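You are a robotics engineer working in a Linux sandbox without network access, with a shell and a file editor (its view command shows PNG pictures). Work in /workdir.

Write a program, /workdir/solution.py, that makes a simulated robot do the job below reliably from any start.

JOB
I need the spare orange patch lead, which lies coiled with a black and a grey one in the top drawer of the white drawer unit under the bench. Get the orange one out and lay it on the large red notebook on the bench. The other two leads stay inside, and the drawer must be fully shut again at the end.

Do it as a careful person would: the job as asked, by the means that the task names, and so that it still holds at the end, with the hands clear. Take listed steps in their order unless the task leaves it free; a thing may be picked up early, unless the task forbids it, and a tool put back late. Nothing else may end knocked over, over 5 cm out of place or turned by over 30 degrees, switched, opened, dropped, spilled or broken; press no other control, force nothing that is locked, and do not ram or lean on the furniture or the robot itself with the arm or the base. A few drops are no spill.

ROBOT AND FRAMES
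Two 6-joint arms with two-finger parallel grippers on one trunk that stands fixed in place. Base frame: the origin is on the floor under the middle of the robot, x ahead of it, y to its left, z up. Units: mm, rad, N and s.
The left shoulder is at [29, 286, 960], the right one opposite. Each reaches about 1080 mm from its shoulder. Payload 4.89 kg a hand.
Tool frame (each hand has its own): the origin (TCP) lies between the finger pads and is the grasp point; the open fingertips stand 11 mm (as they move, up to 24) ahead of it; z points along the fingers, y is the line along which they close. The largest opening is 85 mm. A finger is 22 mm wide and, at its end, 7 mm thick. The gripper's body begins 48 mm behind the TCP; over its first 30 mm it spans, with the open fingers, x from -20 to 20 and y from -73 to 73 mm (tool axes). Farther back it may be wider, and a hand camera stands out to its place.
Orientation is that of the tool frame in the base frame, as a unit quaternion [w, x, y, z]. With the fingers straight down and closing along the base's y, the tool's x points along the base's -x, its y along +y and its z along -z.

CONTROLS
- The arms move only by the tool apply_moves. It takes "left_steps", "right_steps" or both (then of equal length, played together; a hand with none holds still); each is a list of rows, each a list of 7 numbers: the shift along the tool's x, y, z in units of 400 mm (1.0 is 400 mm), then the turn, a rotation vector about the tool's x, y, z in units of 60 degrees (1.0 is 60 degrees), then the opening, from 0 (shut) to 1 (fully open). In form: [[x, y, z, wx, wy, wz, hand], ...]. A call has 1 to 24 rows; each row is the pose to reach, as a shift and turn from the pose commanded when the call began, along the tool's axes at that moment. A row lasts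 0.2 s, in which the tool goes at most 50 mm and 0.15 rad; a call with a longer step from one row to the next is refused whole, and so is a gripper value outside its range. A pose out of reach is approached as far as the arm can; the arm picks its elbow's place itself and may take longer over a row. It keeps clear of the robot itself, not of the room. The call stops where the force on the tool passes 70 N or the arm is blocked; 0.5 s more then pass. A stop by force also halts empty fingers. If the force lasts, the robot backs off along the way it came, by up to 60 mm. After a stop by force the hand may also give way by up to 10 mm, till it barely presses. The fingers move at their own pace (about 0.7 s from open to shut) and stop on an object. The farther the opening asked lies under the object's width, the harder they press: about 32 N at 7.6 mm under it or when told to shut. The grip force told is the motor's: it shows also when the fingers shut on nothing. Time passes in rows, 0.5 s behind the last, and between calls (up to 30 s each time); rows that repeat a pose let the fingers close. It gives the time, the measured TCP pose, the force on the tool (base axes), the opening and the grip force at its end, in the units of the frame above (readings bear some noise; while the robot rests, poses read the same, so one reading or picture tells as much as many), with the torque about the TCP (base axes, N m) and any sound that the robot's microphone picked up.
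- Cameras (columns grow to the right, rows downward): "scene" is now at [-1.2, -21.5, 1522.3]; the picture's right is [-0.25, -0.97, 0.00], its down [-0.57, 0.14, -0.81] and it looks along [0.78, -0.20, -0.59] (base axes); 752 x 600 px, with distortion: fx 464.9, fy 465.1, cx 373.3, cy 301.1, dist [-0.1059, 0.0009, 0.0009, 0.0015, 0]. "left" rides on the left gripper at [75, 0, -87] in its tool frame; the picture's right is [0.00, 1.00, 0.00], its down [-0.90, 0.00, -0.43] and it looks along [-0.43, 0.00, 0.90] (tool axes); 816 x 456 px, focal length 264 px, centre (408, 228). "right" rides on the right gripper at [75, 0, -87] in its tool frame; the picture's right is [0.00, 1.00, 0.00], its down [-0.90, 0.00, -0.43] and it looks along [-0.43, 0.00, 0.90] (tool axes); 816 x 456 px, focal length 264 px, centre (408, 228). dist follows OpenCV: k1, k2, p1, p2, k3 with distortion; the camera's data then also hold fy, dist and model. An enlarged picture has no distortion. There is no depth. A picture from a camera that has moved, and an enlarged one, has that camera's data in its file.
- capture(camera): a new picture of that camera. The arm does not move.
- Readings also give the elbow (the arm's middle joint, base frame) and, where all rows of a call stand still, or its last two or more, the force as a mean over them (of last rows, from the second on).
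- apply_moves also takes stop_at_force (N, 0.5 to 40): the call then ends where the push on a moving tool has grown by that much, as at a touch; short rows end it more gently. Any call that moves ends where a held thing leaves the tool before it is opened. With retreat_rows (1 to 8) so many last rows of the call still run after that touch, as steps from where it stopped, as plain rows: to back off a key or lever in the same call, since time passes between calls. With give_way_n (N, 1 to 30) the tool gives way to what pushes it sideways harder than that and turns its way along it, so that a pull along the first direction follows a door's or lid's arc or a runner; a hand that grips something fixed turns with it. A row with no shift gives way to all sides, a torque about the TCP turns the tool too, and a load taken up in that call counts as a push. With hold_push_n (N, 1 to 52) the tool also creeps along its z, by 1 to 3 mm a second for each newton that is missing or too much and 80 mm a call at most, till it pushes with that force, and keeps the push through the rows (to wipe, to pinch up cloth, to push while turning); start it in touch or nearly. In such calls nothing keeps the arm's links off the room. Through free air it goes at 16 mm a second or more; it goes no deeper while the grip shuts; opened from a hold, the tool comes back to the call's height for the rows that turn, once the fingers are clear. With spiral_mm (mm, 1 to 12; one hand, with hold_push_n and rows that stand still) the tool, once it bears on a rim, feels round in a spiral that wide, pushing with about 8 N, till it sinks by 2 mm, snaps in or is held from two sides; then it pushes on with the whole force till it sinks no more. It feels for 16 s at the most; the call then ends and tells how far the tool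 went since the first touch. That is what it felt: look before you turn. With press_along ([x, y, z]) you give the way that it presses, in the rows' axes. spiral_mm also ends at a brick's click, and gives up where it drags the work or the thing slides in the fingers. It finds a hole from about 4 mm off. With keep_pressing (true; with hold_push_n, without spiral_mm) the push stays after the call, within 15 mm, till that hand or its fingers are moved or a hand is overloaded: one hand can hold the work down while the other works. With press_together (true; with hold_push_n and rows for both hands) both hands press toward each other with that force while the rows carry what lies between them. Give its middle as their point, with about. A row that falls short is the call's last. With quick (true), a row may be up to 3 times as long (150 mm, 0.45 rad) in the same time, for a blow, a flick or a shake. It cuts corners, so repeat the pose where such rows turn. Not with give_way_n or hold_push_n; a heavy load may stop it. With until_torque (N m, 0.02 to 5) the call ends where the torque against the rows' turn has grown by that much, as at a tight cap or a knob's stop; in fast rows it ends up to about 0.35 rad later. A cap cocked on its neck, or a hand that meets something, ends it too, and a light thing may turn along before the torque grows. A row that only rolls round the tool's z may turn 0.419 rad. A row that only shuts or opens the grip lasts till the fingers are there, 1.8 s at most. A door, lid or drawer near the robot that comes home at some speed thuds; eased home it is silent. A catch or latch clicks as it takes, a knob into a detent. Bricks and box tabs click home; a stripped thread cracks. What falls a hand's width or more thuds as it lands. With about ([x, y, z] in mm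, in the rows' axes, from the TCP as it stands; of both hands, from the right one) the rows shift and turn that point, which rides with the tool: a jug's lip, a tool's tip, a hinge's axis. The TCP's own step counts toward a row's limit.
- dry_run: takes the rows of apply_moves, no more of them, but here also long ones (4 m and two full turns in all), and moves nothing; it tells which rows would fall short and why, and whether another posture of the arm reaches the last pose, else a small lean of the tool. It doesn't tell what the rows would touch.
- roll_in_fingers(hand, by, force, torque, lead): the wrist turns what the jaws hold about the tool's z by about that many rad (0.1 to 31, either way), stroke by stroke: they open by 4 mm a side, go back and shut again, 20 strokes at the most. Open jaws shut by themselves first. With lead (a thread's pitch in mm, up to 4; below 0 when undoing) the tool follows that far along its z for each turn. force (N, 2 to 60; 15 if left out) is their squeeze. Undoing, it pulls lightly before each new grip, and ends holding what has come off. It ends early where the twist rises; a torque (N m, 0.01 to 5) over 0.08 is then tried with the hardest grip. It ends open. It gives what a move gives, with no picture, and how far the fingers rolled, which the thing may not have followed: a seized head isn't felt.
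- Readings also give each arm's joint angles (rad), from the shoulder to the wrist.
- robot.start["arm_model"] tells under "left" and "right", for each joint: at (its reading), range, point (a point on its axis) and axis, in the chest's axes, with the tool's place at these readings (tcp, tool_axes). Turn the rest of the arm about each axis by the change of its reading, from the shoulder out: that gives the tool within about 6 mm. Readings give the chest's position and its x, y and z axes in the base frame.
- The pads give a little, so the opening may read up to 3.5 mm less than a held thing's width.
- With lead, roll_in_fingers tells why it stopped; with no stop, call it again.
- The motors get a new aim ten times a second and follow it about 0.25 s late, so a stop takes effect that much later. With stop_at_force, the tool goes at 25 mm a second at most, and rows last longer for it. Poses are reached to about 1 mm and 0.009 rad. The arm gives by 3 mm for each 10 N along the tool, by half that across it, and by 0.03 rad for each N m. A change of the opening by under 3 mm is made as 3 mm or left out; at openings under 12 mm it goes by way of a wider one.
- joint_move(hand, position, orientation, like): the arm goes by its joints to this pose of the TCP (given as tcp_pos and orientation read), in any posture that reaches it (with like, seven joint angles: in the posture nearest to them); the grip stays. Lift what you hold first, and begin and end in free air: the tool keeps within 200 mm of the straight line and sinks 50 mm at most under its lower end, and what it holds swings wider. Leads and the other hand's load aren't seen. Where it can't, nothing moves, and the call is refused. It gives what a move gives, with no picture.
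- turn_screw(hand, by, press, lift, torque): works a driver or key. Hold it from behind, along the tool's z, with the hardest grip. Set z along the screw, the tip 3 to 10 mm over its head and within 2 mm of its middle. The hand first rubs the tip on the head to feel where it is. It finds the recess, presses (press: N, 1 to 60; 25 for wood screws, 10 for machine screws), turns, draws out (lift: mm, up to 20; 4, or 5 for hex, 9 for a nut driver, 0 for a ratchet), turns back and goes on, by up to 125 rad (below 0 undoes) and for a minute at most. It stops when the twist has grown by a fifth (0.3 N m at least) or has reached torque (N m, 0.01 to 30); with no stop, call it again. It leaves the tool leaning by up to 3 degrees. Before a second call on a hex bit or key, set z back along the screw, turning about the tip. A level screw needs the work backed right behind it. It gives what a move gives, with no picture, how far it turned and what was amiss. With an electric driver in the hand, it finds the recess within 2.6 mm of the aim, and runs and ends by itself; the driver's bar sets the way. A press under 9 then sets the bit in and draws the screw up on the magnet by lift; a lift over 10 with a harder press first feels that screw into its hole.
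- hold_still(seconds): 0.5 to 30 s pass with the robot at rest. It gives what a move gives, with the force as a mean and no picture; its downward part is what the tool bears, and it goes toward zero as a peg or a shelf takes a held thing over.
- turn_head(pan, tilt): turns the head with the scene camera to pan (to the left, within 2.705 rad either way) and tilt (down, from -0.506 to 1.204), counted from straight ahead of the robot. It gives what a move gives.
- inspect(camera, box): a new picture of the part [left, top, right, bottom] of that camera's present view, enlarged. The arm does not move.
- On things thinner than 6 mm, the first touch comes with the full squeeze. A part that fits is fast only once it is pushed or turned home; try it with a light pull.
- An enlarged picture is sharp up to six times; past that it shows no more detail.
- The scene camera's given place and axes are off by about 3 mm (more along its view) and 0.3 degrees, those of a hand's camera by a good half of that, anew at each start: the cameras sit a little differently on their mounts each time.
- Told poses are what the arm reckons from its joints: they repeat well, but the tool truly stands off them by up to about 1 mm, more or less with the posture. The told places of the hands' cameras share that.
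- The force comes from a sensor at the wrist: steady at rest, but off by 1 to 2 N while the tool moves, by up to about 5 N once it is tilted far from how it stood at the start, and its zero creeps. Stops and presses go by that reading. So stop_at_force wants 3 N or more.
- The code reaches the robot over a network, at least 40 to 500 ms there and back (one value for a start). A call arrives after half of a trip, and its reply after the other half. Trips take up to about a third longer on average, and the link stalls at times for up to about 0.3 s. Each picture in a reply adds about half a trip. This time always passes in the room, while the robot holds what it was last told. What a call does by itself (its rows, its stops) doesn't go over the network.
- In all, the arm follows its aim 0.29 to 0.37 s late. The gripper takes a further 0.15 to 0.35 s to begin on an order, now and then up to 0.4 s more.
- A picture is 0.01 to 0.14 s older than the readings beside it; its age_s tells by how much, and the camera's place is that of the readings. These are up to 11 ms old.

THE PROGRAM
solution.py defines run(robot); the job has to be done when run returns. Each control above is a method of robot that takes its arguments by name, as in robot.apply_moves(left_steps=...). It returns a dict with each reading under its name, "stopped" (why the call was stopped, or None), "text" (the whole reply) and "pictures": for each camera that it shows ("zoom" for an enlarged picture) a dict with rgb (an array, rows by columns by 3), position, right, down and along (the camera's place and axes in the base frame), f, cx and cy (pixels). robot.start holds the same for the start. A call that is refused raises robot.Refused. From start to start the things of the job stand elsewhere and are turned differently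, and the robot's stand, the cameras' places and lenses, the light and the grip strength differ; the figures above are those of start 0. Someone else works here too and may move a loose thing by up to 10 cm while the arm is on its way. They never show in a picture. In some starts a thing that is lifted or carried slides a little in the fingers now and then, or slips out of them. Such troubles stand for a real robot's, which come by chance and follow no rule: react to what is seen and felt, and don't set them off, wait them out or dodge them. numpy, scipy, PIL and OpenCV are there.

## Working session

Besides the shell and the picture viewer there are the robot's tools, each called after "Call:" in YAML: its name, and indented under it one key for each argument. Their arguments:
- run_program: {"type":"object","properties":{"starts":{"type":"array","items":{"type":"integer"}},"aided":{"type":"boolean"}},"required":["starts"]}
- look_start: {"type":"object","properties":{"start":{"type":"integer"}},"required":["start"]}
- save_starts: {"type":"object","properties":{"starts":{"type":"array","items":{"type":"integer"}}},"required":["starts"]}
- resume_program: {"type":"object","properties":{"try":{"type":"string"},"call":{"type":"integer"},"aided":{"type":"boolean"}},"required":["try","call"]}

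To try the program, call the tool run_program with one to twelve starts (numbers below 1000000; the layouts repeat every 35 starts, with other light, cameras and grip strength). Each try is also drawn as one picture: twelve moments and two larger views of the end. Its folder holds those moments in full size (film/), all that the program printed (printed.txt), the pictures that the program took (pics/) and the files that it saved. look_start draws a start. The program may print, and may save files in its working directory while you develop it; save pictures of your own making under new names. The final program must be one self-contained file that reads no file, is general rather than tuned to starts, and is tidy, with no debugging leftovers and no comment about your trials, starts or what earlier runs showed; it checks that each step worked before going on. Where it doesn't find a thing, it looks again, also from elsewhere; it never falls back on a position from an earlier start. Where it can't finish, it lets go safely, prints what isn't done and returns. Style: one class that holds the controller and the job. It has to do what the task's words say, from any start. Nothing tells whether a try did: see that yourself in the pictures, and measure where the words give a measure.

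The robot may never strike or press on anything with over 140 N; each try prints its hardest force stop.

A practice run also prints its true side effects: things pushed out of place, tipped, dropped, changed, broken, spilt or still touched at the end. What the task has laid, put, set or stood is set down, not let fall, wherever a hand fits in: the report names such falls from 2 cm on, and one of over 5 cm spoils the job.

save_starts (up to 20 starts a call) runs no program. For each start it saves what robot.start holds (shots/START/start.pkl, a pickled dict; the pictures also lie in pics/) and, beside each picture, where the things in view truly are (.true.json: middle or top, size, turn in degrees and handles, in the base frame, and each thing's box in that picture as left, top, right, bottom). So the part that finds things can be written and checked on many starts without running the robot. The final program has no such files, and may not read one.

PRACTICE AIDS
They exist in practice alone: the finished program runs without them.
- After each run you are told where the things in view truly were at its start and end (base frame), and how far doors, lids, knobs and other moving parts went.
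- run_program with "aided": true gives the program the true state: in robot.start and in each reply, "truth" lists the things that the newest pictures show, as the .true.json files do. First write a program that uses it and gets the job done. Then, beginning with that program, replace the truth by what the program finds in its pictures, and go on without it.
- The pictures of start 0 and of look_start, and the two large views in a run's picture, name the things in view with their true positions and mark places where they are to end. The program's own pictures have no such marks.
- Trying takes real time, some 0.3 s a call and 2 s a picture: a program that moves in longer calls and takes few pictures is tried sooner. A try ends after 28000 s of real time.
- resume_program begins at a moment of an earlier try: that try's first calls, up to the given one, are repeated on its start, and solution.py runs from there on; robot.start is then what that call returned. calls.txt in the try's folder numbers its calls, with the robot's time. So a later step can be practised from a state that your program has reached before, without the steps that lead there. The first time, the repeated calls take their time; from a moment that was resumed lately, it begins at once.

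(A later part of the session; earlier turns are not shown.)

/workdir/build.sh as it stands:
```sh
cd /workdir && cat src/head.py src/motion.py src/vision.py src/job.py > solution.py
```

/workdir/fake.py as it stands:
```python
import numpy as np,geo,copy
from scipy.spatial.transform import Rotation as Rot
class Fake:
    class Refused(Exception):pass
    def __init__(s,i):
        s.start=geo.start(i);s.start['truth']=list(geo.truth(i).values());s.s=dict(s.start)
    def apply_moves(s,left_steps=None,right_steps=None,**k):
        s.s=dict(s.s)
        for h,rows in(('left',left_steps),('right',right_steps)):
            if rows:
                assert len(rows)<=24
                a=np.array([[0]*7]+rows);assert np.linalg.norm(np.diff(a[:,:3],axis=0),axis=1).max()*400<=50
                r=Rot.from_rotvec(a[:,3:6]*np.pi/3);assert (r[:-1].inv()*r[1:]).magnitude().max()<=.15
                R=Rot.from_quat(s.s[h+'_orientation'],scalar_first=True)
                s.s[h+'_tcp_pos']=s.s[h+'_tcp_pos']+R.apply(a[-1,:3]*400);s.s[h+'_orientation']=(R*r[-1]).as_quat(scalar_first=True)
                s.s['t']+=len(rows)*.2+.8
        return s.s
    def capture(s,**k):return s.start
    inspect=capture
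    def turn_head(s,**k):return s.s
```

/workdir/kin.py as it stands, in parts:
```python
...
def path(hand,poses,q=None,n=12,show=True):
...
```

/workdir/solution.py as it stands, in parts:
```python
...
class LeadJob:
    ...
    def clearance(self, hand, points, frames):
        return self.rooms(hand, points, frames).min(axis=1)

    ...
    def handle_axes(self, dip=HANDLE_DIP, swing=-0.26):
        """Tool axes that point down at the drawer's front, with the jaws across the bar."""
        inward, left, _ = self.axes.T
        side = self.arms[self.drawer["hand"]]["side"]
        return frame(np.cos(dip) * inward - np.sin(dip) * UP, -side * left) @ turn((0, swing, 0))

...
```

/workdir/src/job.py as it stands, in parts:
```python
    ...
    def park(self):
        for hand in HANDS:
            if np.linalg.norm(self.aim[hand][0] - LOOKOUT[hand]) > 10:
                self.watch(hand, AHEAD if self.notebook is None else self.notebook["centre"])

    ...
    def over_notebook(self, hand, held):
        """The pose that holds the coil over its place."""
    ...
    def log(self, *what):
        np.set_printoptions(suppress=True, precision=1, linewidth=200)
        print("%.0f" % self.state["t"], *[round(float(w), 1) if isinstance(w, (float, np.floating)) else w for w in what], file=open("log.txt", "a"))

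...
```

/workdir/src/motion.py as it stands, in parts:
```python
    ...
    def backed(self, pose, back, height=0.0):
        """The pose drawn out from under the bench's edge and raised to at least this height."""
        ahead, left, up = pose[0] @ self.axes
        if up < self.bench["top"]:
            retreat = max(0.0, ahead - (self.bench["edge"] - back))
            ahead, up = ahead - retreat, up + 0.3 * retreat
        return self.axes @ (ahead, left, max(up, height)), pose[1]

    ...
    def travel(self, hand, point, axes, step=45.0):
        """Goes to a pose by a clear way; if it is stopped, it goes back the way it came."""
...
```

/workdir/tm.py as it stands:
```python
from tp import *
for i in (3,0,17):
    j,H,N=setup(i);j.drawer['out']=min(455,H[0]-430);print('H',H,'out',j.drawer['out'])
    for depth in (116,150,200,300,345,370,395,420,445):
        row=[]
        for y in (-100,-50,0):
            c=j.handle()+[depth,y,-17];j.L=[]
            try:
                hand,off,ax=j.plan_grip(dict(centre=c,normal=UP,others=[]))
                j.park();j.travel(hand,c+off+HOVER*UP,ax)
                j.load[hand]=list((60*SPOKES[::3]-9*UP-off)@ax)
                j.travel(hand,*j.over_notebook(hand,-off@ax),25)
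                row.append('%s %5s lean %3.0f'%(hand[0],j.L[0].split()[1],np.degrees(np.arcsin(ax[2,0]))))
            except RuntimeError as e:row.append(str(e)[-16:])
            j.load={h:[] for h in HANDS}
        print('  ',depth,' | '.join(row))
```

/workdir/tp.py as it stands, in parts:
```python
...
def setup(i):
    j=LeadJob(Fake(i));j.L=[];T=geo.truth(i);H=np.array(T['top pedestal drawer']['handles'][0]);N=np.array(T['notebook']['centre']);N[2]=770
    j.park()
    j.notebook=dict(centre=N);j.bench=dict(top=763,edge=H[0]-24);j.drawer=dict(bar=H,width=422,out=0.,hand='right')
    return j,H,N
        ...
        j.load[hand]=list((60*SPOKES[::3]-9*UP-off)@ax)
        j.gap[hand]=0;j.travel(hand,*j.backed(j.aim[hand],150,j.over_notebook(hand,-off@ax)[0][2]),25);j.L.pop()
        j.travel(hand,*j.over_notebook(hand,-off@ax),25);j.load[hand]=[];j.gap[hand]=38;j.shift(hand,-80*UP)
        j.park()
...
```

Call:
run_program:
  starts: [13,2,14,15,16,18]
  aided: true

```text
start 13: the program ran to its end; ended at 222 s after 133 calls; force stops 0; side effects: none; picture: runs/021_start13/film.png
truly, at the start (base frame, mm): notebook middle [962.0, -187.0, 766.0], turned 123.0 degrees; top pedestal drawer middle [1106.0, -70.0, 503.0], slid to 0.0 (shut 0.0, open 455.0)
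truly, at the end (base frame, mm): coiled patch lead middle [962.0, -188.0, 782.0], turned -9.0 degrees; notebook middle [962.0, -187.0, 766.0], turned 123.0 degrees; top pedestal drawer middle [1106.0, -70.0, 503.0], slid to 0.0 (shut 0.0, open 455.0)
truly, parts that move: top pedestal drawer slides from 0 (shut) to 455 (open) mm: 0 at the start, 0 to 430 on the way, 0 at the end; middle pedestal drawer slides from 0 (shut) to 455 (open) mm: 0 at the start, 0 to 0 on the way, 0 at the end; ink pad lid turns from 0 (shut) to 115 (open) degrees: -0 at the start, -0 to -0 on the way, -0 at the end
Trying again: dropped.
Done: the orange lead lies on the red notebook and the drawer is shut.

start 2: the program ran to its end; ended at 189 s after 145 calls; force stops 0; side effects: none; picture: runs/021_start2/film.png
truly, at the start (base frame, mm): notebook middle [947.0, 74.0, 766.0], turned 150.0 degrees; top pedestal drawer middle [1106.0, -70.0, 503.0], slid to 0.0 (shut 0.0, open 455.0)
truly, at the end (base frame, mm): coiled patch lead middle [948.0, 56.0, 782.0], turned 31.0 degrees; notebook middle [948.0, 76.0, 766.0], turned 150.0 degrees; top pedestal drawer middle [1106.0, -70.0, 503.0], slid to -0.0 (shut 0.0, open 455.0)
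truly, parts that move: top pedestal drawer slides from 0 (shut) to 455 (open) mm: 0 at the start, 0 to 433.7 on the way, -0 at the end; middle pedestal drawer slides from 0 (shut) to 455 (open) mm: 0 at the start, 0 to 0 on the way, 0 at the end; ink pad lid turns from 0 (shut) to 115 (open) degrees: -0 at the start, -0 to -0 on the way, -0 at the end; depth knob turns from 0 (shut) to 300 (open) degrees: 127 at the start, 127 to 127 on the way, 127 at the end; pick tin lid turns from 0 (shut) to 115 (open) degrees: -0 at the start, -0 to -0 on the way, -0 at the end; chorus pedal footswitch slides from 0 (shut) to 4 (open) mm: -0 at the start, -0 to -0 on the way, -0 at the end; rate knob turns from 0 (shut) to 300 (open) degrees: 90 at the start, 90 to 90 on the way, 90 at the end
Trying again: dropped.
Done: the orange lead lies on the red notebook and the drawer is shut.

start 14: the program ran to its end; ended at 180 s after 130 calls; force stops 0; side effects: none; picture: runs/021_start14/film.png
truly, at the start (base frame, mm): notebook middle [938.0, -95.0, 766.0], turned 164.0 degrees; top pedestal drawer middle [1106.0, -70.0, 503.0], slid to 0.0 (shut 0.0, open 455.0)
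truly, at the end (base frame, mm): coiled patch lead middle [930.0, -92.0, 782.0], turned -109.0 degrees; notebook middle [938.0, -95.0, 766.0], turned 164.0 degrees; top pedestal drawer middle [1106.0, -70.0, 503.0], slid to -0.0 (shut 0.0, open 455.0)
truly, parts that move: top pedestal drawer slides from 0 (shut) to 455 (open) mm: 0 at the start, 0 to 428.6 on the way, -0 at the end; middle pedestal drawer slides from 0 (shut) to 455 (open) mm: 0 at the start, 0 to 0 on the way, 0 at the end; ink pad lid turns from 0 (shut) to 115 (open) degrees: -0 at the start, -0 to -0 on the way, -0 at the end; chorus pedal footswitch slides from 0 (shut) to 4 (open) mm: -0 at the start, -0 to -0 on the way, -0 at the end
Trying again: the right arm has no clear way.
Done: the orange lead lies on the red notebook and the drawer is shut.

start 15: the program ran to its end; ended at 207 s after 135 calls; force stops 0; side effects: none; picture: runs/021_start15/film.png
truly, at the start (base frame, mm): notebook middle [971.0, -103.0, 766.0], turned -109.0 degrees; top pedestal drawer middle [1106.0, -120.0, 503.0], slid to 0.0 (shut 0.0, open 455.0)
truly, at the end (base frame, mm): coiled patch lead middle [973.0, -106.0, 782.0], turned 48.0 degrees; notebook middle [971.0, -103.0, 766.0], turned -109.0 degrees; top pedestal drawer middle [1106.0, -120.0, 503.0], slid to -0.0 (shut 0.0, open 455.0)
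truly, parts that move: top pedestal drawer slides from 0 (shut) to 455 (open) mm: 0 at the start, 0 to 432.7 on the way, -0 at the end; middle pedestal drawer slides from 0 (shut) to 455 (open) mm: 0 at the start, 0 to 0 on the way, 0 at the end; ink pad lid turns from 0 (shut) to 115 (open) degrees: -0 at the start, -0 to -0 on the way, -0 at the end; pick tin lid turns from 0 (shut) to 115 (open) degrees: -0 at the start, -0 to -0 on the way, -0 at the end; chorus pedal footswitch slides from 0 (shut) to 4 (open) mm: -0 at the start, -0 to -0 on the way, -0 at the end; depth knob turns from 0 (shut) to 300 (open) degrees: 127 at the start, 127 to 127 on the way, 127 at the end; rate knob turns from 0 (shut) to 300 (open) degrees: 90 at the start, 90 to 90 on the way, 90 at the end
Trying again: dropped.
Done: the orange lead lies on the red notebook and the drawer is shut.

start 16: the program ran to its end; ended at 258 s after 196 calls; force stops 0; side effects: spare lead tipped; picture: runs/021_start16/film.png
truly, at the start (base frame, mm): notebook middle [963.0, 130.0, 766.0], turned 121.0 degrees; top pedestal drawer middle [1106.0, -20.0, 503.0], slid to 0.0 (shut 0.0, open 455.0)
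truly, at the end (base frame, mm): coiled patch lead middle [962.0, 138.0, 782.0], turned 105.0 degrees; notebook middle [963.0, 130.0, 766.0], turned 121.0 degrees; top pedestal drawer middle [1106.0, -20.0, 503.0], slid to 0.0 (shut 0.0, open 455.0)
truly, parts that move: top pedestal drawer slides from 0 (shut) to 455 (open) mm: 0 at the start, 0 to 431.3 on the way, 0 at the end; middle pedestal drawer slides from 0 (shut) to 455 (open) mm: 0 at the start, 0 to 0 on the way, 0 at the end; ink pad lid turns from 0 (shut) to 115 (open) degrees: -0 at the start, -0 to -0 on the way, -0 at the end; pick tin lid turns from 0 (shut) to 115 (open) degrees: -0 at the start, -0 to -0 on the way, -0 at the end; depth knob turns from 0 (shut) to 300 (open) degrees: 127 at the start, 127 to 127 on the way, 127 at the end; rate knob turns from 0 (shut) to 300 (open) degrees: 90 at the start, 90 to 90 on the way, 90 at the end; chorus pedal footswitch slides from 0 (shut) to 4 (open) mm: -0 at the start, -0 to -0 on the way, -0 at the end
Trying again: dropped.
Trying again: the orange lead slipped out of the fingers.
Done: the orange lead lies on the red notebook and the drawer is shut.

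start 18: the program ran to its end; ended at 187 s after 129 calls; force stops 0; side effects: none; picture: runs/021_start18/film.png
truly, at the start (base frame, mm): notebook middle [934.0, 29.0, 766.0], turned -151.0 degrees; top pedestal drawer middle [1106.0, -70.0, 503.0], slid to 0.0 (shut 0.0, open 455.0)
truly, at the end (base frame, mm): coiled patch lead middle [937.0, 24.0, 782.0], turned -13.0 degrees; notebook middle [934.0, 29.0, 766.0], turned -151.0 degrees; top pedestal drawer middle [1106.0, -70.0, 503.0], slid to -0.0 (shut 0.0, open 455.0)
truly, parts that move: top pedestal drawer slides from 0 (shut) to 455 (open) mm: 0 at the start, 0 to 431.7 on the way, -0 at the end; middle pedestal drawer slides from 0 (shut) to 455 (open) mm: 0 at the start, 0 to 0 on the way, 0 at the end; ink pad lid turns from 0 (shut) to 115 (open) degrees: -0 at the start, -0 to -0 on the way, -0 at the end; depth knob turns from 0 (shut) to 300 (open) degrees: 127 at the start, 127 to 127 on the way, 127 at the end; rate knob turns from 0 (shut) to 300 (open) degrees: 90 at the start, 90 to 90 on the way, 90 at the end; pick tin lid turns from 0 (shut) to 115 (open) degrees: -0 at the start, -0 to -0 on the way, -0 at the end; chorus pedal footswitch slides from 0 (shut) to 4 (open) mm: -0 at the start, -0 to -0 on the way, -0 at the end
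Trying again: the left arm has no clear way.
Done: the orange lead lies on the red notebook and the drawer is shut.
```

```bash
cd /workdir && for i in 2 16; do echo == $i; grep -vE "notebook|slide|unit|others|lay|handle|opening" runs/021_start$i/log.txt | sed -n 11,44p | cut -c1-100; done
```

```text
== 2
95 lead None None []
100 lead [ 751.1 -212.4  537.2] [ 0.5 41.7] [2.31, 1.83]
100 TRUE [[751.0, -214.0, 540.0]]
100 overhang inf
100 plan 8.1 left [-38.   36.4  16.5] lean 14.0
108 lead [ 751.9 -212.7  536.5] [-0.4 41.2] [1.75, 1.81, 1.83, 1.78]
114 touch 14.1 [ 714.  -185.1  515.5] [0.  0.2 0.4]
116 grip 21.5 [-0.8  1.7  7.2]
118 lead [ 759.5 -210.4  558.1] [10.5 34.6] [1.33]
118 hold [ 7.6 11.5 18. ] 18.5
128 follow [-11.7   0.4] [ 2.5 -0.7]
133 touch -18.1 [895.8  55.9 814.1] [ 0.4  0.5 -0.5]
136 touch -4.3 [896.3  54.2 800.3] [1.  0.7 0.9]
147 lead [947.3  56.  782. ] [-0.9  0.8] [2.42, 2.39, 2.42]
147 TRUE [[948.0, 56.0, 782.0]]
147 overhang -0.8
187 lead [947.2  56.4 782.3] [-0.8  0.7] [2.44, 2.42, 2.42]
187 TRUE [[948.0, 56.0, 782.0]]
187 overhang -1.1
== 16
98 lead [631.3 116.7 542.5] [ -0.9 -26.1] [1.94, 1.97, 1.97]
98 TRUE [[629.0, 115.0, 543.0]]
98 overhang inf
98 plan 12.8 left [-51.7  -9.1  14.5] lean 0.0
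103 lead [630.8 117.4 544.5] [ -1.  -24.7] [1.33, 1.47, 1.5, 1.5]
112 touch 35.9 [579.6 108.7 516.3] [-0.4  0.4  0.3]
115 grip 25.6 [ 1.3 -0.2  0.6]
116 lead [623.4  95.9 569.1] [ 11.5 -22.6] [0.17, 0.89]
116 hold [ -7.4 -22.6  26.3] 24.0
127 follow [ 4.4 -8.3] [1.8 5. ]
133 touch -10.8 [910.5 150.9 802.8] [0.4 0.3 1.5]
141 lead [958.8 162.7 782.3] [-1.2 -1.2] [2.06, 2.03, 2.06]
141 TRUE [[960.0, 158.0, 782.0]]
141 overhang 10.4
141 plan 2.1 left [-47.2 -23.3  16.5] lean 14.0
149 lead [959. 156. 785.] [-2.2  0.5] [2.14, 2.14, 2.17, 2.11]
154 touch -0.2 [912.3 132.9 797.5] [0.7 0.1 0.5]
157 grip 22.1 [1.  0.2 1.2]
159 lead [955.8 152.2 822.8] [-1.7 -0.1] [1.58, 1.67, 1.78, 1.69]
159 hold [-3.2 -3.9  0.7] 22.1
162 follow [ 4.9 -8.2] [2.8 8.8]
166 touch -57.7 [917.5 114.3 850. ] [ 0.8 -0.7  0.6]
176 lead [962.9 139.9 782.2] [-1.  -1.5] [2.0, 2.0, 1.97]
176 TRUE [[963.0, 135.0, 782.0]]
176 overhang -11.4
176 plan 2.1 left [-42.4 -31.1  16.5] lean 14.0
184 lead [963.5 132.3 784.9] [-2.8  0.1] [1.97, 1.97, 1.94, 1.97]
189 touch -0.3 [920.8 101.  797.4] [1.  0.  0.7]
191 grip 23.2 [1.6 0.8 0.8]
193 lead [960.1 127.9 823.2] [-2.6 -0.1] [1.42, 1.44, 1.53, 1.44]
193 hold [-3.4 -4.4  1.2] 23.2
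197 follow [ 4.9 -8.1] [2.9 8.9]
204 touch -6.8 [918.1 114.6 799. ] [1.  0.3 1.1]
214 lead [961.6 142.9 782.1] [-1.1 -1.4] [2.0, 2.0, 2.03]
```

```bash
cd /workdir && sh build.sh && python - <<'EOF'
s=open('tm.py').read()
s=s.replace("j.park();j.travel(hand,c+off","j.park();j.gap[hand]=38;j.travel(hand,c+off")
s=s.replace("                j.travel(hand,*j.over_notebook","                j.gap[hand]=0;j.travel(hand,*j.backed(j.aim[hand],150,j.over_notebook(hand,-off@ax)[0][2]),25)\n                j.travel(hand,*j.over_notebook")
open('tm.py','w').write(s)
EOF
python tm.py; python - <<'EOF'
import glob,re
for d in sorted(glob.glob('/workdir/runs/0*')):
    try:L=open(d+'/log.txt').read().splitlines()
    except: continue
    try:
        bar=[l for l in L if ' bar ' in l][-1];b=[float(x) for x in re.search(r'\[(.*?)\]',bar).group(1).split()]
        out=[float(l.split()[2]) for l in L if ' slide ' in l][2]
        t=[l for l in L if ' lead [' in l][0];c=[float(x) for x in re.search(r'\[(.*?)\]',t).group(1).split()]
        print(d[-8:].split('start')[1],'(%.0f %.0f %.0f)'%(b[0],c[0]-b[0]+out,c[1]-b[1]),end=' ')
    except Exception as e:pass
EOF
```

```text
H [815. -70. 516.] out 385.0
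   116 l   3.1 lean   0 | l   3.2 lean   0 | r   2.3 lean   0
   150 l   2.3 lean   0 | l   2.3 lean   0 | r   1.2 lean   0
   200 r   0.9 lean   0 | r   0.9 lean   0 | r   0.9 lean   0
   300 r   0.9 lean   0 | r   0.9 lean   0 | r   0.9 lean   0
   345 l   1.9 lean  14 | r   1.5 lean  14 | r   1.4 lean  14
   370 l  10.4 lean  28 | r  10.3 lean  28 | r  10.3 lean  28
   395 r  33.1 lean  55 | r  24.5 lean -28 | r  24.6 lean -28
   420  is out of reach |  is out of reach |  is out of reach
   445  is out of reach |  is out of reach |  is out of reach
H [865. -70. 516.] out 435.0
   116 r   5.7 lean  14 | r   3.4 lean   0 | r   1.7 lean   0
   150 r   1.9 lean   0 | r   2.1 lean   0 | r   0.6 lean   0
   200 r   0.4 lean   0 | r   0.3 lean   0 | r   0.3 lean   0
   300 r   0.4 lean   0 | r   0.3 lean   0 | r   0.3 lean   0
   345 r   0.4 lean   0 | r   0.3 lean   0 | r   0.3 lean   0
   370 r   0.4 lean   0 | r   0.3 lean   0 | r   0.3 lean   0
   395 r   1.6 lean   0 | r   1.5 lean  14 | r   1.5 lean  14
   420 r  10.5 lean  28 | r  10.3 lean  28 | r  10.4 lean  28
   445 r  33.0 lean  55 | r  24.6 lean -28 | r  24.5 lean -28
H [ 915. -120.  516.] out 455
   116 l  22.5 lean  42 | l  22.7 lean  42 | l  22.9 lean  42
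   150 l  21.2 lean  42 | l  21.4 lean  42 | l  21.6 lean  42
   200 l  19.9 lean  42 | l  20.0 lean  42 | l  20.0 lean  42
   300 l  19.8 lean  42 | l  19.8 lean  42 | l  19.9 lean  42
   345 l  19.8 lean  42 | l  19.8 lean  42 | l  19.8 lean  42
   370 l  19.8 lean  42 | l  19.8 lean  42 | l  19.8 lean  42
   395 r  24.5 lean  42 | l  19.8 lean  42 | l  19.8 lean  42
   420 r  24.3 lean  42 | l  19.8 lean  42 | l  19.8 lean  42
   445 r  30.1 lean  42 | r  22.5 lean  42 | l  19.8 lean  42
0 (865 313 -96) 1 (865 279 -86) 17 (916 277 -96) 19 (812 281 -103) 3 (815 282 -96) 8 (914 280 -98) 11 (914 280 -100) 17 (914 277 -94) 43 (916 282 -106) 46 (916 279 -93) 52 (914 282 -89) 8 (913 281 -96) 11 (914 280 -100) 17 (915 277 -96) 43 (915 281 -103) 46 (915 279 -93) 52 (914 282 -89) 78 (915 280 -95) 8 (914 280 -96) 81 (915 278 -90) 11 (914 280 -100) 43 (916 282 -106) 46 (914 281 -93) 78 (917 280 -96) 8 (914 280 -96) 81 (915 278 -90) 11 (914 280 -100) 37 (868 344 -104) 39 (868 282 -106) 40 (860 256 -84) 41 (867 307 -92) 42 (865 269 -92) 43 (915 282 -104) 44 (814 279 -98) 45 (865 327 -102) 47 (868 397 -88) 48 (862 373 -102) 52 (912 281 -87) 0 (865 315 -96) 1 (866 277 -84) 10 (865 329 -102) 11 (914 282 -100) 12 (864 394 -86) 2 (866 344 -100) 3 (814 284 -96) 4 (866 284 -94) 5 (866 261 -75) 6 (867 307 -96) 7 (864 270 -91) 9 (813 280 -98) 11 (914 280 -100) 17 (915 277 -96) 3 (815 281 -94) 5 (865 259 -75) 6 (867 304 -94) 7 (864 270 -89) 8 (914 280 -96) 9 (815 280 -108) 0 (866 314 -97) 1 (865 277 -84) 10 (866 328 -104) 12 (865 392 -88) 13 (863 367 -90) 2 (866 344 -102) 3 (816 282 -96) 4 (866 284 -94) 13 (863 380 -101) 14 (862 381 -99) 15 (863 288 -92) 16 (862 282 -99) 18 (865 398 -86) 2 (865 345 -101) 
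```

```bash
cd /workdir && cat > tmp/t1.py <<'EOF'
import sys;sys.path.insert(0,'/workdir')
from tp import *
import solution
j,H,N=setup(5)
for dip in (45,50,55,60,65,71,80,90):
  row=[]
  for y in (-20,-120):
    ax=j.handle_axes(np.radians(dip))
    sh=[]
    for x in (815,865,915):
        H=np.array([x,y,516.]);j.drawer['bar']=H;j.bench['edge']=H[0]-24;j.drawer['out']=0
        f=j.furniture;b=f();j.furniture=lambda:b[:2]
        sh.append(j.clearance('right',H,ax)[0]);j.furniture=f
    fr=j.clearance('right',H,ax)[0]
    f=j.furniture;j.furniture=lambda:[]
    xs=np.arange(300,480,5.)
    ok=[min(j.clearance('right',np.array([x,y,516])-b*ax[:,2],ax)[0] for b in (0,35))>5 for x in xs]
    j.furniture=f
    row.append('y%d shut bench %s front %.0f minx %s'%(y,np.array(sh),fr,xs[ok][:1]))
  print(dip,' | '.join(row))
EOF
python tmp/t1.py
```

```text
45 y-20 shut bench [41.1 41.1 41.1] front 8 minx [420.] | y-120 shut bench [41.1 41.1 41.1] front 8 minx [420.]
50 y-20 shut bench [31.1 31.1 31.1] front 7 minx [400.] | y-120 shut bench [31.1 31.1 31.1] front 7 minx [405.]
55 y-20 shut bench [20.8 20.8 20.8] front 5 minx [400.] | y-120 shut bench [20.8 20.8 20.8] front 5 minx [410.]
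60 y-20 shut bench [8.5 8.5 8.5] front 0 minx [410.] | y-120 shut bench [8.5 8.5 8.5] front 0 minx [420.]
65 y-20 shut bench [-3.9 -3.9 -3.9] front -6 minx [410.] | y-120 shut bench [-3.9 -3.9 -3.9] front -6 minx [425.]
71 y-20 shut bench [-18.8 -18.8 -18.8] front -19 minx [395.] | y-120 shut bench [-18.8 -18.8 -18.8] front -19 minx [410.]
80 y-20 shut bench [-44.8 -44.8 -44.8] front -45 minx [360.] | y-120 shut bench [-44.8 -44.8 -44.8] front -45 minx [375.]
90 y-20 shut bench [-73.5 -73.5  -inf] front -inf minx [320.] | y-120 shut bench [-73.5 -73.5 -73.5] front -73 minx [335.]
```

```bash
cd /workdir && sh build.sh && python tf.py 3 | tail -3 && python tg.py 4 | grep -v short
```

```text
Counter()
Counter()
```

Call:
run_program:
  starts: [70,71,73,75,82,83,84,85,86,88,89,79]

```text
start 70: the program ran to its end; ended at 142 s after 97 calls; force stops 0; side effects: none; picture: runs/022_start70/film.png
truly, at the start (base frame, mm): notebook middle [959.0, -189.0, 766.0], turned 128.0 degrees; top pedestal drawer middle [1106.0, -70.0, 503.0], slid to 0.0 (shut 0.0, open 455.0)
truly, at the end (base frame, mm): coiled patch lead middle [957.0, -194.0, 782.0], turned -70.0 degrees; notebook middle [959.0, -189.0, 766.0], turned 128.0 degrees; top pedestal drawer middle [1106.0, -70.0, 503.0], slid to 0.0 (shut 0.0, open 455.0)
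truly, parts that move: top pedestal drawer slides from 0 (shut) to 455 (open) mm: 0 at the start, 0 to 431.1 on the way, 0 at the end; middle pedestal drawer slides from 0 (shut) to 455 (open) mm: 0 at the start, 0 to 0 on the way, 0 at the end; ink pad lid turns from 0 (shut) to 115 (open) degrees: -0 at the start, -0 to -0 on the way, -0 at the end
Done: the orange lead lies on the red notebook and the drawer is shut.

start 71: the program ran to its end; ended at 142 s after 98 calls; force stops 0; side effects: none; picture: runs/022_start71/film.png
truly, at the start (base frame, mm): notebook middle [942.0, 149.0, 766.0], turned 90.0 degrees; top pedestal drawer middle [1106.0, -70.0, 503.0], slid to 0.0 (shut 0.0, open 455.0)
truly, at the end (base frame, mm): coiled patch lead middle [942.0, 150.0, 782.0], turned -31.0 degrees; notebook middle [942.0, 149.0, 766.0], turned 90.0 degrees; top pedestal drawer middle [1106.0, -70.0, 503.0], slid to 0.0 (shut 0.0, open 455.0)
truly, parts that move: top pedestal drawer slides from 0 (shut) to 455 (open) mm: 0 at the start, 0 to 434.7 on the way, 0 at the end; middle pedestal drawer slides from 0 (shut) to 455 (open) mm: 0 at the start, 0 to 0 on the way, 0 at the end; ink pad lid turns from 0 (shut) to 115 (open) degrees: -0 at the start, -0 to -0 on the way, -0 at the end; pick tin lid turns from 0 (shut) to 115 (open) degrees: -0 at the start, -0 to -0 on the way, -0 at the end; depth knob turns from 0 (shut) to 300 (open) degrees: 127 at the start, 127 to 127 on the way, 127 at the end; rate knob turns from 0 (shut) to 300 (open) degrees: 90 at the start, 90 to 90 on the way, 90 at the end; chorus pedal footswitch slides from 0 (shut) to 4 (open) mm: -0 at the start, -0 to -0 on the way, -0 at the end
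Done: the orange lead lies on the red notebook and the drawer is shut.

start 73: the program ran to its end; ended at 168 s after 96 calls; force stops 0; side effects: none; picture: runs/022_start73/film.png
truly, at the start (base frame, mm): notebook middle [899.0, -12.0, 766.0], turned 147.0 degrees; top pedestal drawer middle [1056.0, -70.0, 503.0], slid to 0.0 (shut 0.0, open 455.0)
truly, at the end (base frame, mm): coiled patch lead middle [898.0, -10.0, 782.0], turned -30.0 degrees; notebook middle [899.0, -12.0, 766.0], turned 147.0 degrees; top pedestal drawer middle [1056.0, -70.0, 503.0], slid to 0.0 (shut 0.0, open 455.0)
truly, parts that move: top pedestal drawer slides from 0 (shut) to 455 (open) mm: 0 at the start, 0 to 383.4 on the way, 0 at the end; middle pedestal drawer slides from 0 (shut) to 455 (open) mm: 0 at the start, 0 to 0 on the way, 0 at the end; ink pad lid turns from 0 (shut) to 115 (open) degrees: -0 at the start, -0 to -0 on the way, -0 at the end; depth knob turns from 0 (shut) to 300 (open) degrees: 127 at the start, 127 to 127 on the way, 127 at the end; rate knob turns from 0 (shut) to 300 (open) degrees: 90 at the start, 90 to 90 on the way, 90 at the end; chorus pedal footswitch slides from 0 (shut) to 4 (open) mm: -0 at the start, -0 to -0 on the way, -0 at the end; pick tin lid turns from 0 (shut) to 115 (open) degrees: -0 at the start, -0 to -0 on the way, -0 at the end
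Done: the orange lead lies on the red notebook and the drawer is shut.

start 75: the program ran to its end; ended at 171 s after 122 calls; force stops 0; side effects: none; picture: runs/022_start75/film.png
truly, at the start (base frame, mm): notebook middle [951.0, -122.0, 766.0], turned 56.0 degrees; top pedestal drawer middle [1106.0, -120.0, 503.0], slid to 0.0 (shut 0.0, open 455.0)
truly, at the end (base frame, mm): coiled patch lead middle [957.0, -119.0, 782.0], turned -6.0 degrees; notebook middle [951.0, -122.0, 766.0], turned 55.0 degrees; top pedestal drawer middle [1106.0, -120.0, 503.0], slid to 0.0 (shut 0.0, open 455.0)
truly, parts that move: top pedestal drawer slides from 0 (shut) to 455 (open) mm: 0 at the start, 0 to 434.8 on the way, 0 at the end; middle pedestal drawer slides from 0 (shut) to 455 (open) mm: 0 at the start, 0 to 0 on the way, 0 at the end; ink pad lid turns from 0 (shut) to 115 (open) degrees: -0 at the start, -0 to -0 on the way, -0 at the end; chorus pedal footswitch slides from 0 (shut) to 4 (open) mm: -0 at the start, -0 to -0 on the way, -0 at the end; depth knob turns from 0 (shut) to 300 (open) degrees: 127 at the start, 127 to 127 on the way, 127 at the end
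Trying again: the orange lead did not come up with the fingers.
Done: the orange lead lies on the red notebook and the drawer is shut.

start 82: the program ran to its end; ended at 143 s after 97 calls; force stops 0; side effects: none; picture: runs/022_start82/film.png
truly, at the start (base frame, mm): notebook middle [923.0, 104.0, 766.0], turned -179.0 degrees; top pedestal drawer middle [1106.0, -20.0, 503.0], slid to 0.0 (shut 0.0, open 455.0)
truly, at the end (base frame, mm): coiled patch lead middle [917.0, 103.0, 782.0], turned 106.0 degrees; notebook middle [923.0, 104.0, 766.0], turned -179.0 degrees; top pedestal drawer middle [1106.0, -20.0, 503.0], slid to 0.0 (shut 0.0, open 455.0)
truly, parts that move: top pedestal drawer slides from 0 (shut) to 455 (open) mm: 0 at the start, 0 to 430.1 on the way, 0 at the end; middle pedestal drawer slides from 0 (shut) to 455 (open) mm: 0 at the start, 0 to 0 on the way, 0 at the end; ink pad lid turns from 0 (shut) to 115 (open) degrees: -0 at the start, -0 to -0 on the way, -0 at the end; depth knob turns from 0 (shut) to 300 (open) degrees: 127 at the start, 127 to 127 on the way, 127 at the end; pick tin lid turns from 0 (shut) to 115 (open) degrees: -0 at the start, -0 to -0 on the way, -0 at the end; rate knob turns from 0 (shut) to 300 (open) degrees: 90 at the start, 90 to 90 on the way, 90 at the end; chorus pedal footswitch slides from 0 (shut) to 4 (open) mm: -0 at the start, -0 to -0 on the way, -0 at the end
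Done: the orange lead lies on the red notebook and the drawer is shut.

start 83: the program ran to its end; ended at 162 s after 97 calls; force stops 0; side effects: none; picture: runs/022_start83/film.png
truly, at the start (base frame, mm): notebook middle [962.0, -187.0, 766.0], turned 123.0 degrees; top pedestal drawer middle [1106.0, -70.0, 503.0], slid to 0.0 (shut 0.0, open 455.0)
truly, at the end (base frame, mm): coiled patch lead middle [963.0, -187.0, 782.0], turned 42.0 degrees; notebook middle [962.0, -187.0, 766.0], turned 123.0 degrees; top pedestal drawer middle [1106.0, -70.0, 503.0], slid to -0.0 (shut 0.0, open 455.0)
truly, parts that move: top pedestal drawer slides from 0 (shut) to 455 (open) mm: 0 at the start, 0 to 430.6 on the way, -0 at the end; middle pedestal drawer slides from 0 (shut) to 455 (open) mm: 0 at the start, 0 to 0 on the way, 0 at the end; ink pad lid turns from 0 (shut) to 115 (open) degrees: -0 at the start, -0 to -0 on the way, -0 at the end
Done: the orange lead lies on the red notebook and the drawer is shut.

start 84: the program ran to its end; ended at 144 s after 97 calls; force stops 0; side effects: none; picture: runs/022_start84/film.png
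truly, at the start (base frame, mm): notebook middle [938.0, -95.0, 766.0], turned 164.0 degrees; top pedestal drawer middle [1106.0, -70.0, 503.0], slid to 0.0 (shut 0.0, open 455.0)
truly, at the end (base frame, mm): coiled patch lead middle [936.0, -92.0, 782.0], turned -129.0 degrees; notebook middle [938.0, -95.0, 766.0], turned 164.0 degrees; top pedestal drawer middle [1106.0, -70.0, 503.0], slid to -0.0 (shut 0.0, open 455.0)
truly, parts that move: top pedestal drawer slides from 0 (shut) to 455 (open) mm: 0 at the start, 0 to 431.4 on the way, -0 at the end; middle pedestal drawer slides from 0 (shut) to 455 (open) mm: 0 at the start, 0 to 0 on the way, 0 at the end; ink pad lid turns from 0 (shut) to 115 (open) degrees: -0 at the start, -0 to -0 on the way, -0 at the end; chorus pedal footswitch slides from 0 (shut) to 4 (open) mm: -0 at the start, -0 to -0 on the way, -0 at the end; depth knob turns from 0 (shut) to 300 (open) degrees: 127 at the start, 127 to 127 on the way, 127 at the end
Done: the orange lead lies on the red notebook and the drawer is shut.

start 85: the program ran to its end; ended at 188 s after 127 calls; force stops 0; side effects: none; picture: runs/022_start85/film.png
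truly, at the start (base frame, mm): notebook middle [971.0, -103.0, 766.0], turned -109.0 degrees; top pedestal drawer middle [1106.0, -120.0, 503.0], slid to 0.0 (shut 0.0, open 455.0)
truly, at the end (base frame, mm): coiled patch lead middle [973.0, -111.0, 782.0], turned 30.0 degrees; notebook middle [971.0, -103.0, 766.0], turned -109.0 degrees; top pedestal drawer middle [1106.0, -120.0, 503.0], slid to -0.0 (shut 0.0, open 455.0)
truly, parts that move: top pedestal drawer slides from 0 (shut) to 455 (open) mm: 0 at the start, 0 to 434.9 on the way, -0 at the end; middle pedestal drawer slides from 0 (shut) to 455 (open) mm: 0 at the start, 0 to 0 on the way, 0 at the end; ink pad lid turns from 0 (shut) to 115 (open) degrees: -0 at the start, -0 to -0 on the way, -0 at the end; depth knob turns from 0 (shut) to 300 (open) degrees: 127 at the start, 127 to 127 on the way, 127 at the end; rate knob turns from 0 (shut) to 300 (open) degrees: 90 at the start, 90 to 90 on the way, 90 at the end; pick tin lid turns from 0 (shut) to 115 (open) degrees: -0 at the start, -0 to -0 on the way, -0 at the end; chorus pedal footswitch slides from 0 (shut) to 4 (open) mm: -0 at the start, -0 to -0 on the way, -0 at the end
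Trying again: the orange lead slipped out of the fingers.
Done: the orange lead lies on the red notebook and the drawer is shut.

start 86: the program ran to its end; ended at 157 s after 97 calls; force stops 0; side effects: none; picture: runs/022_start86/film.png
truly, at the start (base frame, mm): notebook middle [963.0, 130.0, 766.0], turned 121.0 degrees; top pedestal drawer middle [1106.0, -20.0, 503.0], slid to 0.0 (shut 0.0, open 455.0)
truly, at the end (base frame, mm): coiled patch lead middle [959.0, 130.0, 782.0], turned 20.0 degrees; notebook middle [963.0, 130.0, 766.0], turned 121.0 degrees; top pedestal drawer middle [1106.0, -20.0, 503.0], slid to -0.0 (shut 0.0, open 455.0)
truly, parts that move: top pedestal drawer slides from 0 (shut) to 455 (open) mm: 0 at the start, 0 to 437.9 on the way, -0 at the end; middle pedestal drawer slides from 0 (shut) to 455 (open) mm: 0 at the start, 0 to 0 on the way, 0 at the end; ink pad lid turns from 0 (shut) to 115 (open) degrees: -0 at the start, -0 to -0 on the way, -0 at the end; pick tin lid turns from 0 (shut) to 115 (open) degrees: -0 at the start, -0 to -0 on the way, -0 at the end; chorus pedal footswitch slides from 0 (shut) to 4 (open) mm: -0 at the start, -0 to -0 on the way, -0 at the end; rate knob turns from 0 (shut) to 300 (open) degrees: 90 at the start, 90 to 90 on the way, 90 at the end; depth knob turns from 0 (shut) to 300 (open) degrees: 127 at the start, 127 to 127 on the way, 127 at the end
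Done: the orange lead lies on the red notebook and the drawer is shut.

start 88: the program ran to its end; ended at 143 s after 97 calls; force stops 0; side effects: none; picture: runs/022_start88/film.png
truly, at the start (base frame, mm): notebook middle [934.0, 29.0, 766.0], turned -151.0 degrees; top pedestal drawer middle [1106.0, -70.0, 503.0], slid to 0.0 (shut 0.0, open 455.0)
truly, at the end (base frame, mm): coiled patch lead middle [935.0, 30.0, 782.0], turned -34.0 degrees; notebook middle [934.0, 29.0, 766.0], turned -151.0 degrees; top pedestal drawer middle [1106.0, -70.0, 503.0], slid to -0.0 (shut 0.0, open 455.0)
truly, parts that move: top pedestal drawer slides from 0 (shut) to 455 (open) mm: 0 at the start, 0 to 430.7 on the way, -0 at the end; middle pedestal drawer slides from 0 (shut) to 455 (open) mm: 0 at the start, 0 to 0 on the way, 0 at the end; ink pad lid turns from 0 (shut) to 115 (open) degrees: -0 at the start, -0 to -0 on the way, -0 at the end; pick tin lid turns from 0 (shut) to 115 (open) degrees: -0 at the start, -0 to -0 on the way, -0 at the end; chorus pedal footswitch slides from 0 (shut) to 4 (open) mm: -0 at the start, -0 to -0 on the way, -0 at the end; rate knob turns from 0 (shut) to 300 (open) degrees: 90 at the start, 90 to 90 on the way, 90 at the end; depth knob turns from 0 (shut) to 300 (open) degrees: 127 at the start, 127 to 127 on the way, 127 at the end
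Done: the orange lead lies on the red notebook and the drawer is shut.

start 89: the program ran to its end; ended at 178 s after 127 calls; force stops 0; side effects: none; picture: runs/022_start89/film.png
truly, at the start (base frame, mm): notebook middle [917.0, 151.0, 766.0], turned 164.0 degrees; top pedestal drawer middle [1056.0, -70.0, 503.0], slid to 0.0 (shut 0.0, open 455.0)
truly, at the end (base frame, mm): coiled patch lead middle [917.0, 147.0, 782.0], turned -29.0 degrees; notebook middle [917.0, 151.0, 766.0], turned 163.0 degrees; top pedestal drawer middle [1056.0, -70.0, 503.0], slid to 0.0 (shut 0.0, open 455.0)
truly, parts that move: top pedestal drawer slides from 0 (shut) to 455 (open) mm: 0 at the start, 0 to 383.9 on the way, 0 at the end; middle pedestal drawer slides from 0 (shut) to 455 (open) mm: 0 at the start, 0 to 0 on the way, 0 at the end; ink pad lid turns from 0 (shut) to 115 (open) degrees: -0 at the start, -0 to -0 on the way, -0 at the end; pick tin lid turns from 0 (shut) to 115 (open) degrees: -0 at the start, -0 to -0 on the way, -0 at the end; depth knob turns from 0 (shut) to 300 (open) degrees: 127 at the start, 127 to 127 on the way, 127 at the end; rate knob turns from 0 (shut) to 300 (open) degrees: 90 at the start, 90 to 90 on the way, 90 at the end; chorus pedal footswitch slides from 0 (shut) to 4 (open) mm: -0 at the start, -0 to -0 on the way, -0 at the end
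Trying again: the orange lead slipped out of the fingers.
Done: the orange lead lies on the red notebook and the drawer is shut.

start 79: the program ran to its end; ended at 137 s after 97 calls; force stops 0; side effects: none; picture: runs/022_start79/film.png
truly, at the start (base frame, mm): notebook middle [901.0, -135.0, 766.0], turned 60.0 degrees; top pedestal drawer middle [1056.0, -70.0, 503.0], slid to 0.0 (shut 0.0, open 455.0)
truly, at the end (base frame, mm): coiled patch lead middle [905.0, -135.0, 782.0], turned 85.0 degrees; notebook middle [901.0, -135.0, 766.0], turned 60.0 degrees; top pedestal drawer middle [1056.0, -70.0, 503.0], slid to 0.0 (shut 0.0, open 455.0)
truly, parts that move: top pedestal drawer slides from 0 (shut) to 455 (open) mm: 0 at the start, 0 to 385.4 on the way, 0 at the end; middle pedestal drawer slides from 0 (shut) to 455 (open) mm: 0 at the start, 0 to 0 on the way, 0 at the end; ink pad lid turns from 0 (shut) to 115 (open) degrees: -0 at the start, -0 to -0 on the way, -0 at the end
Done: the orange lead lies on the red notebook and the drawer is shut.
```

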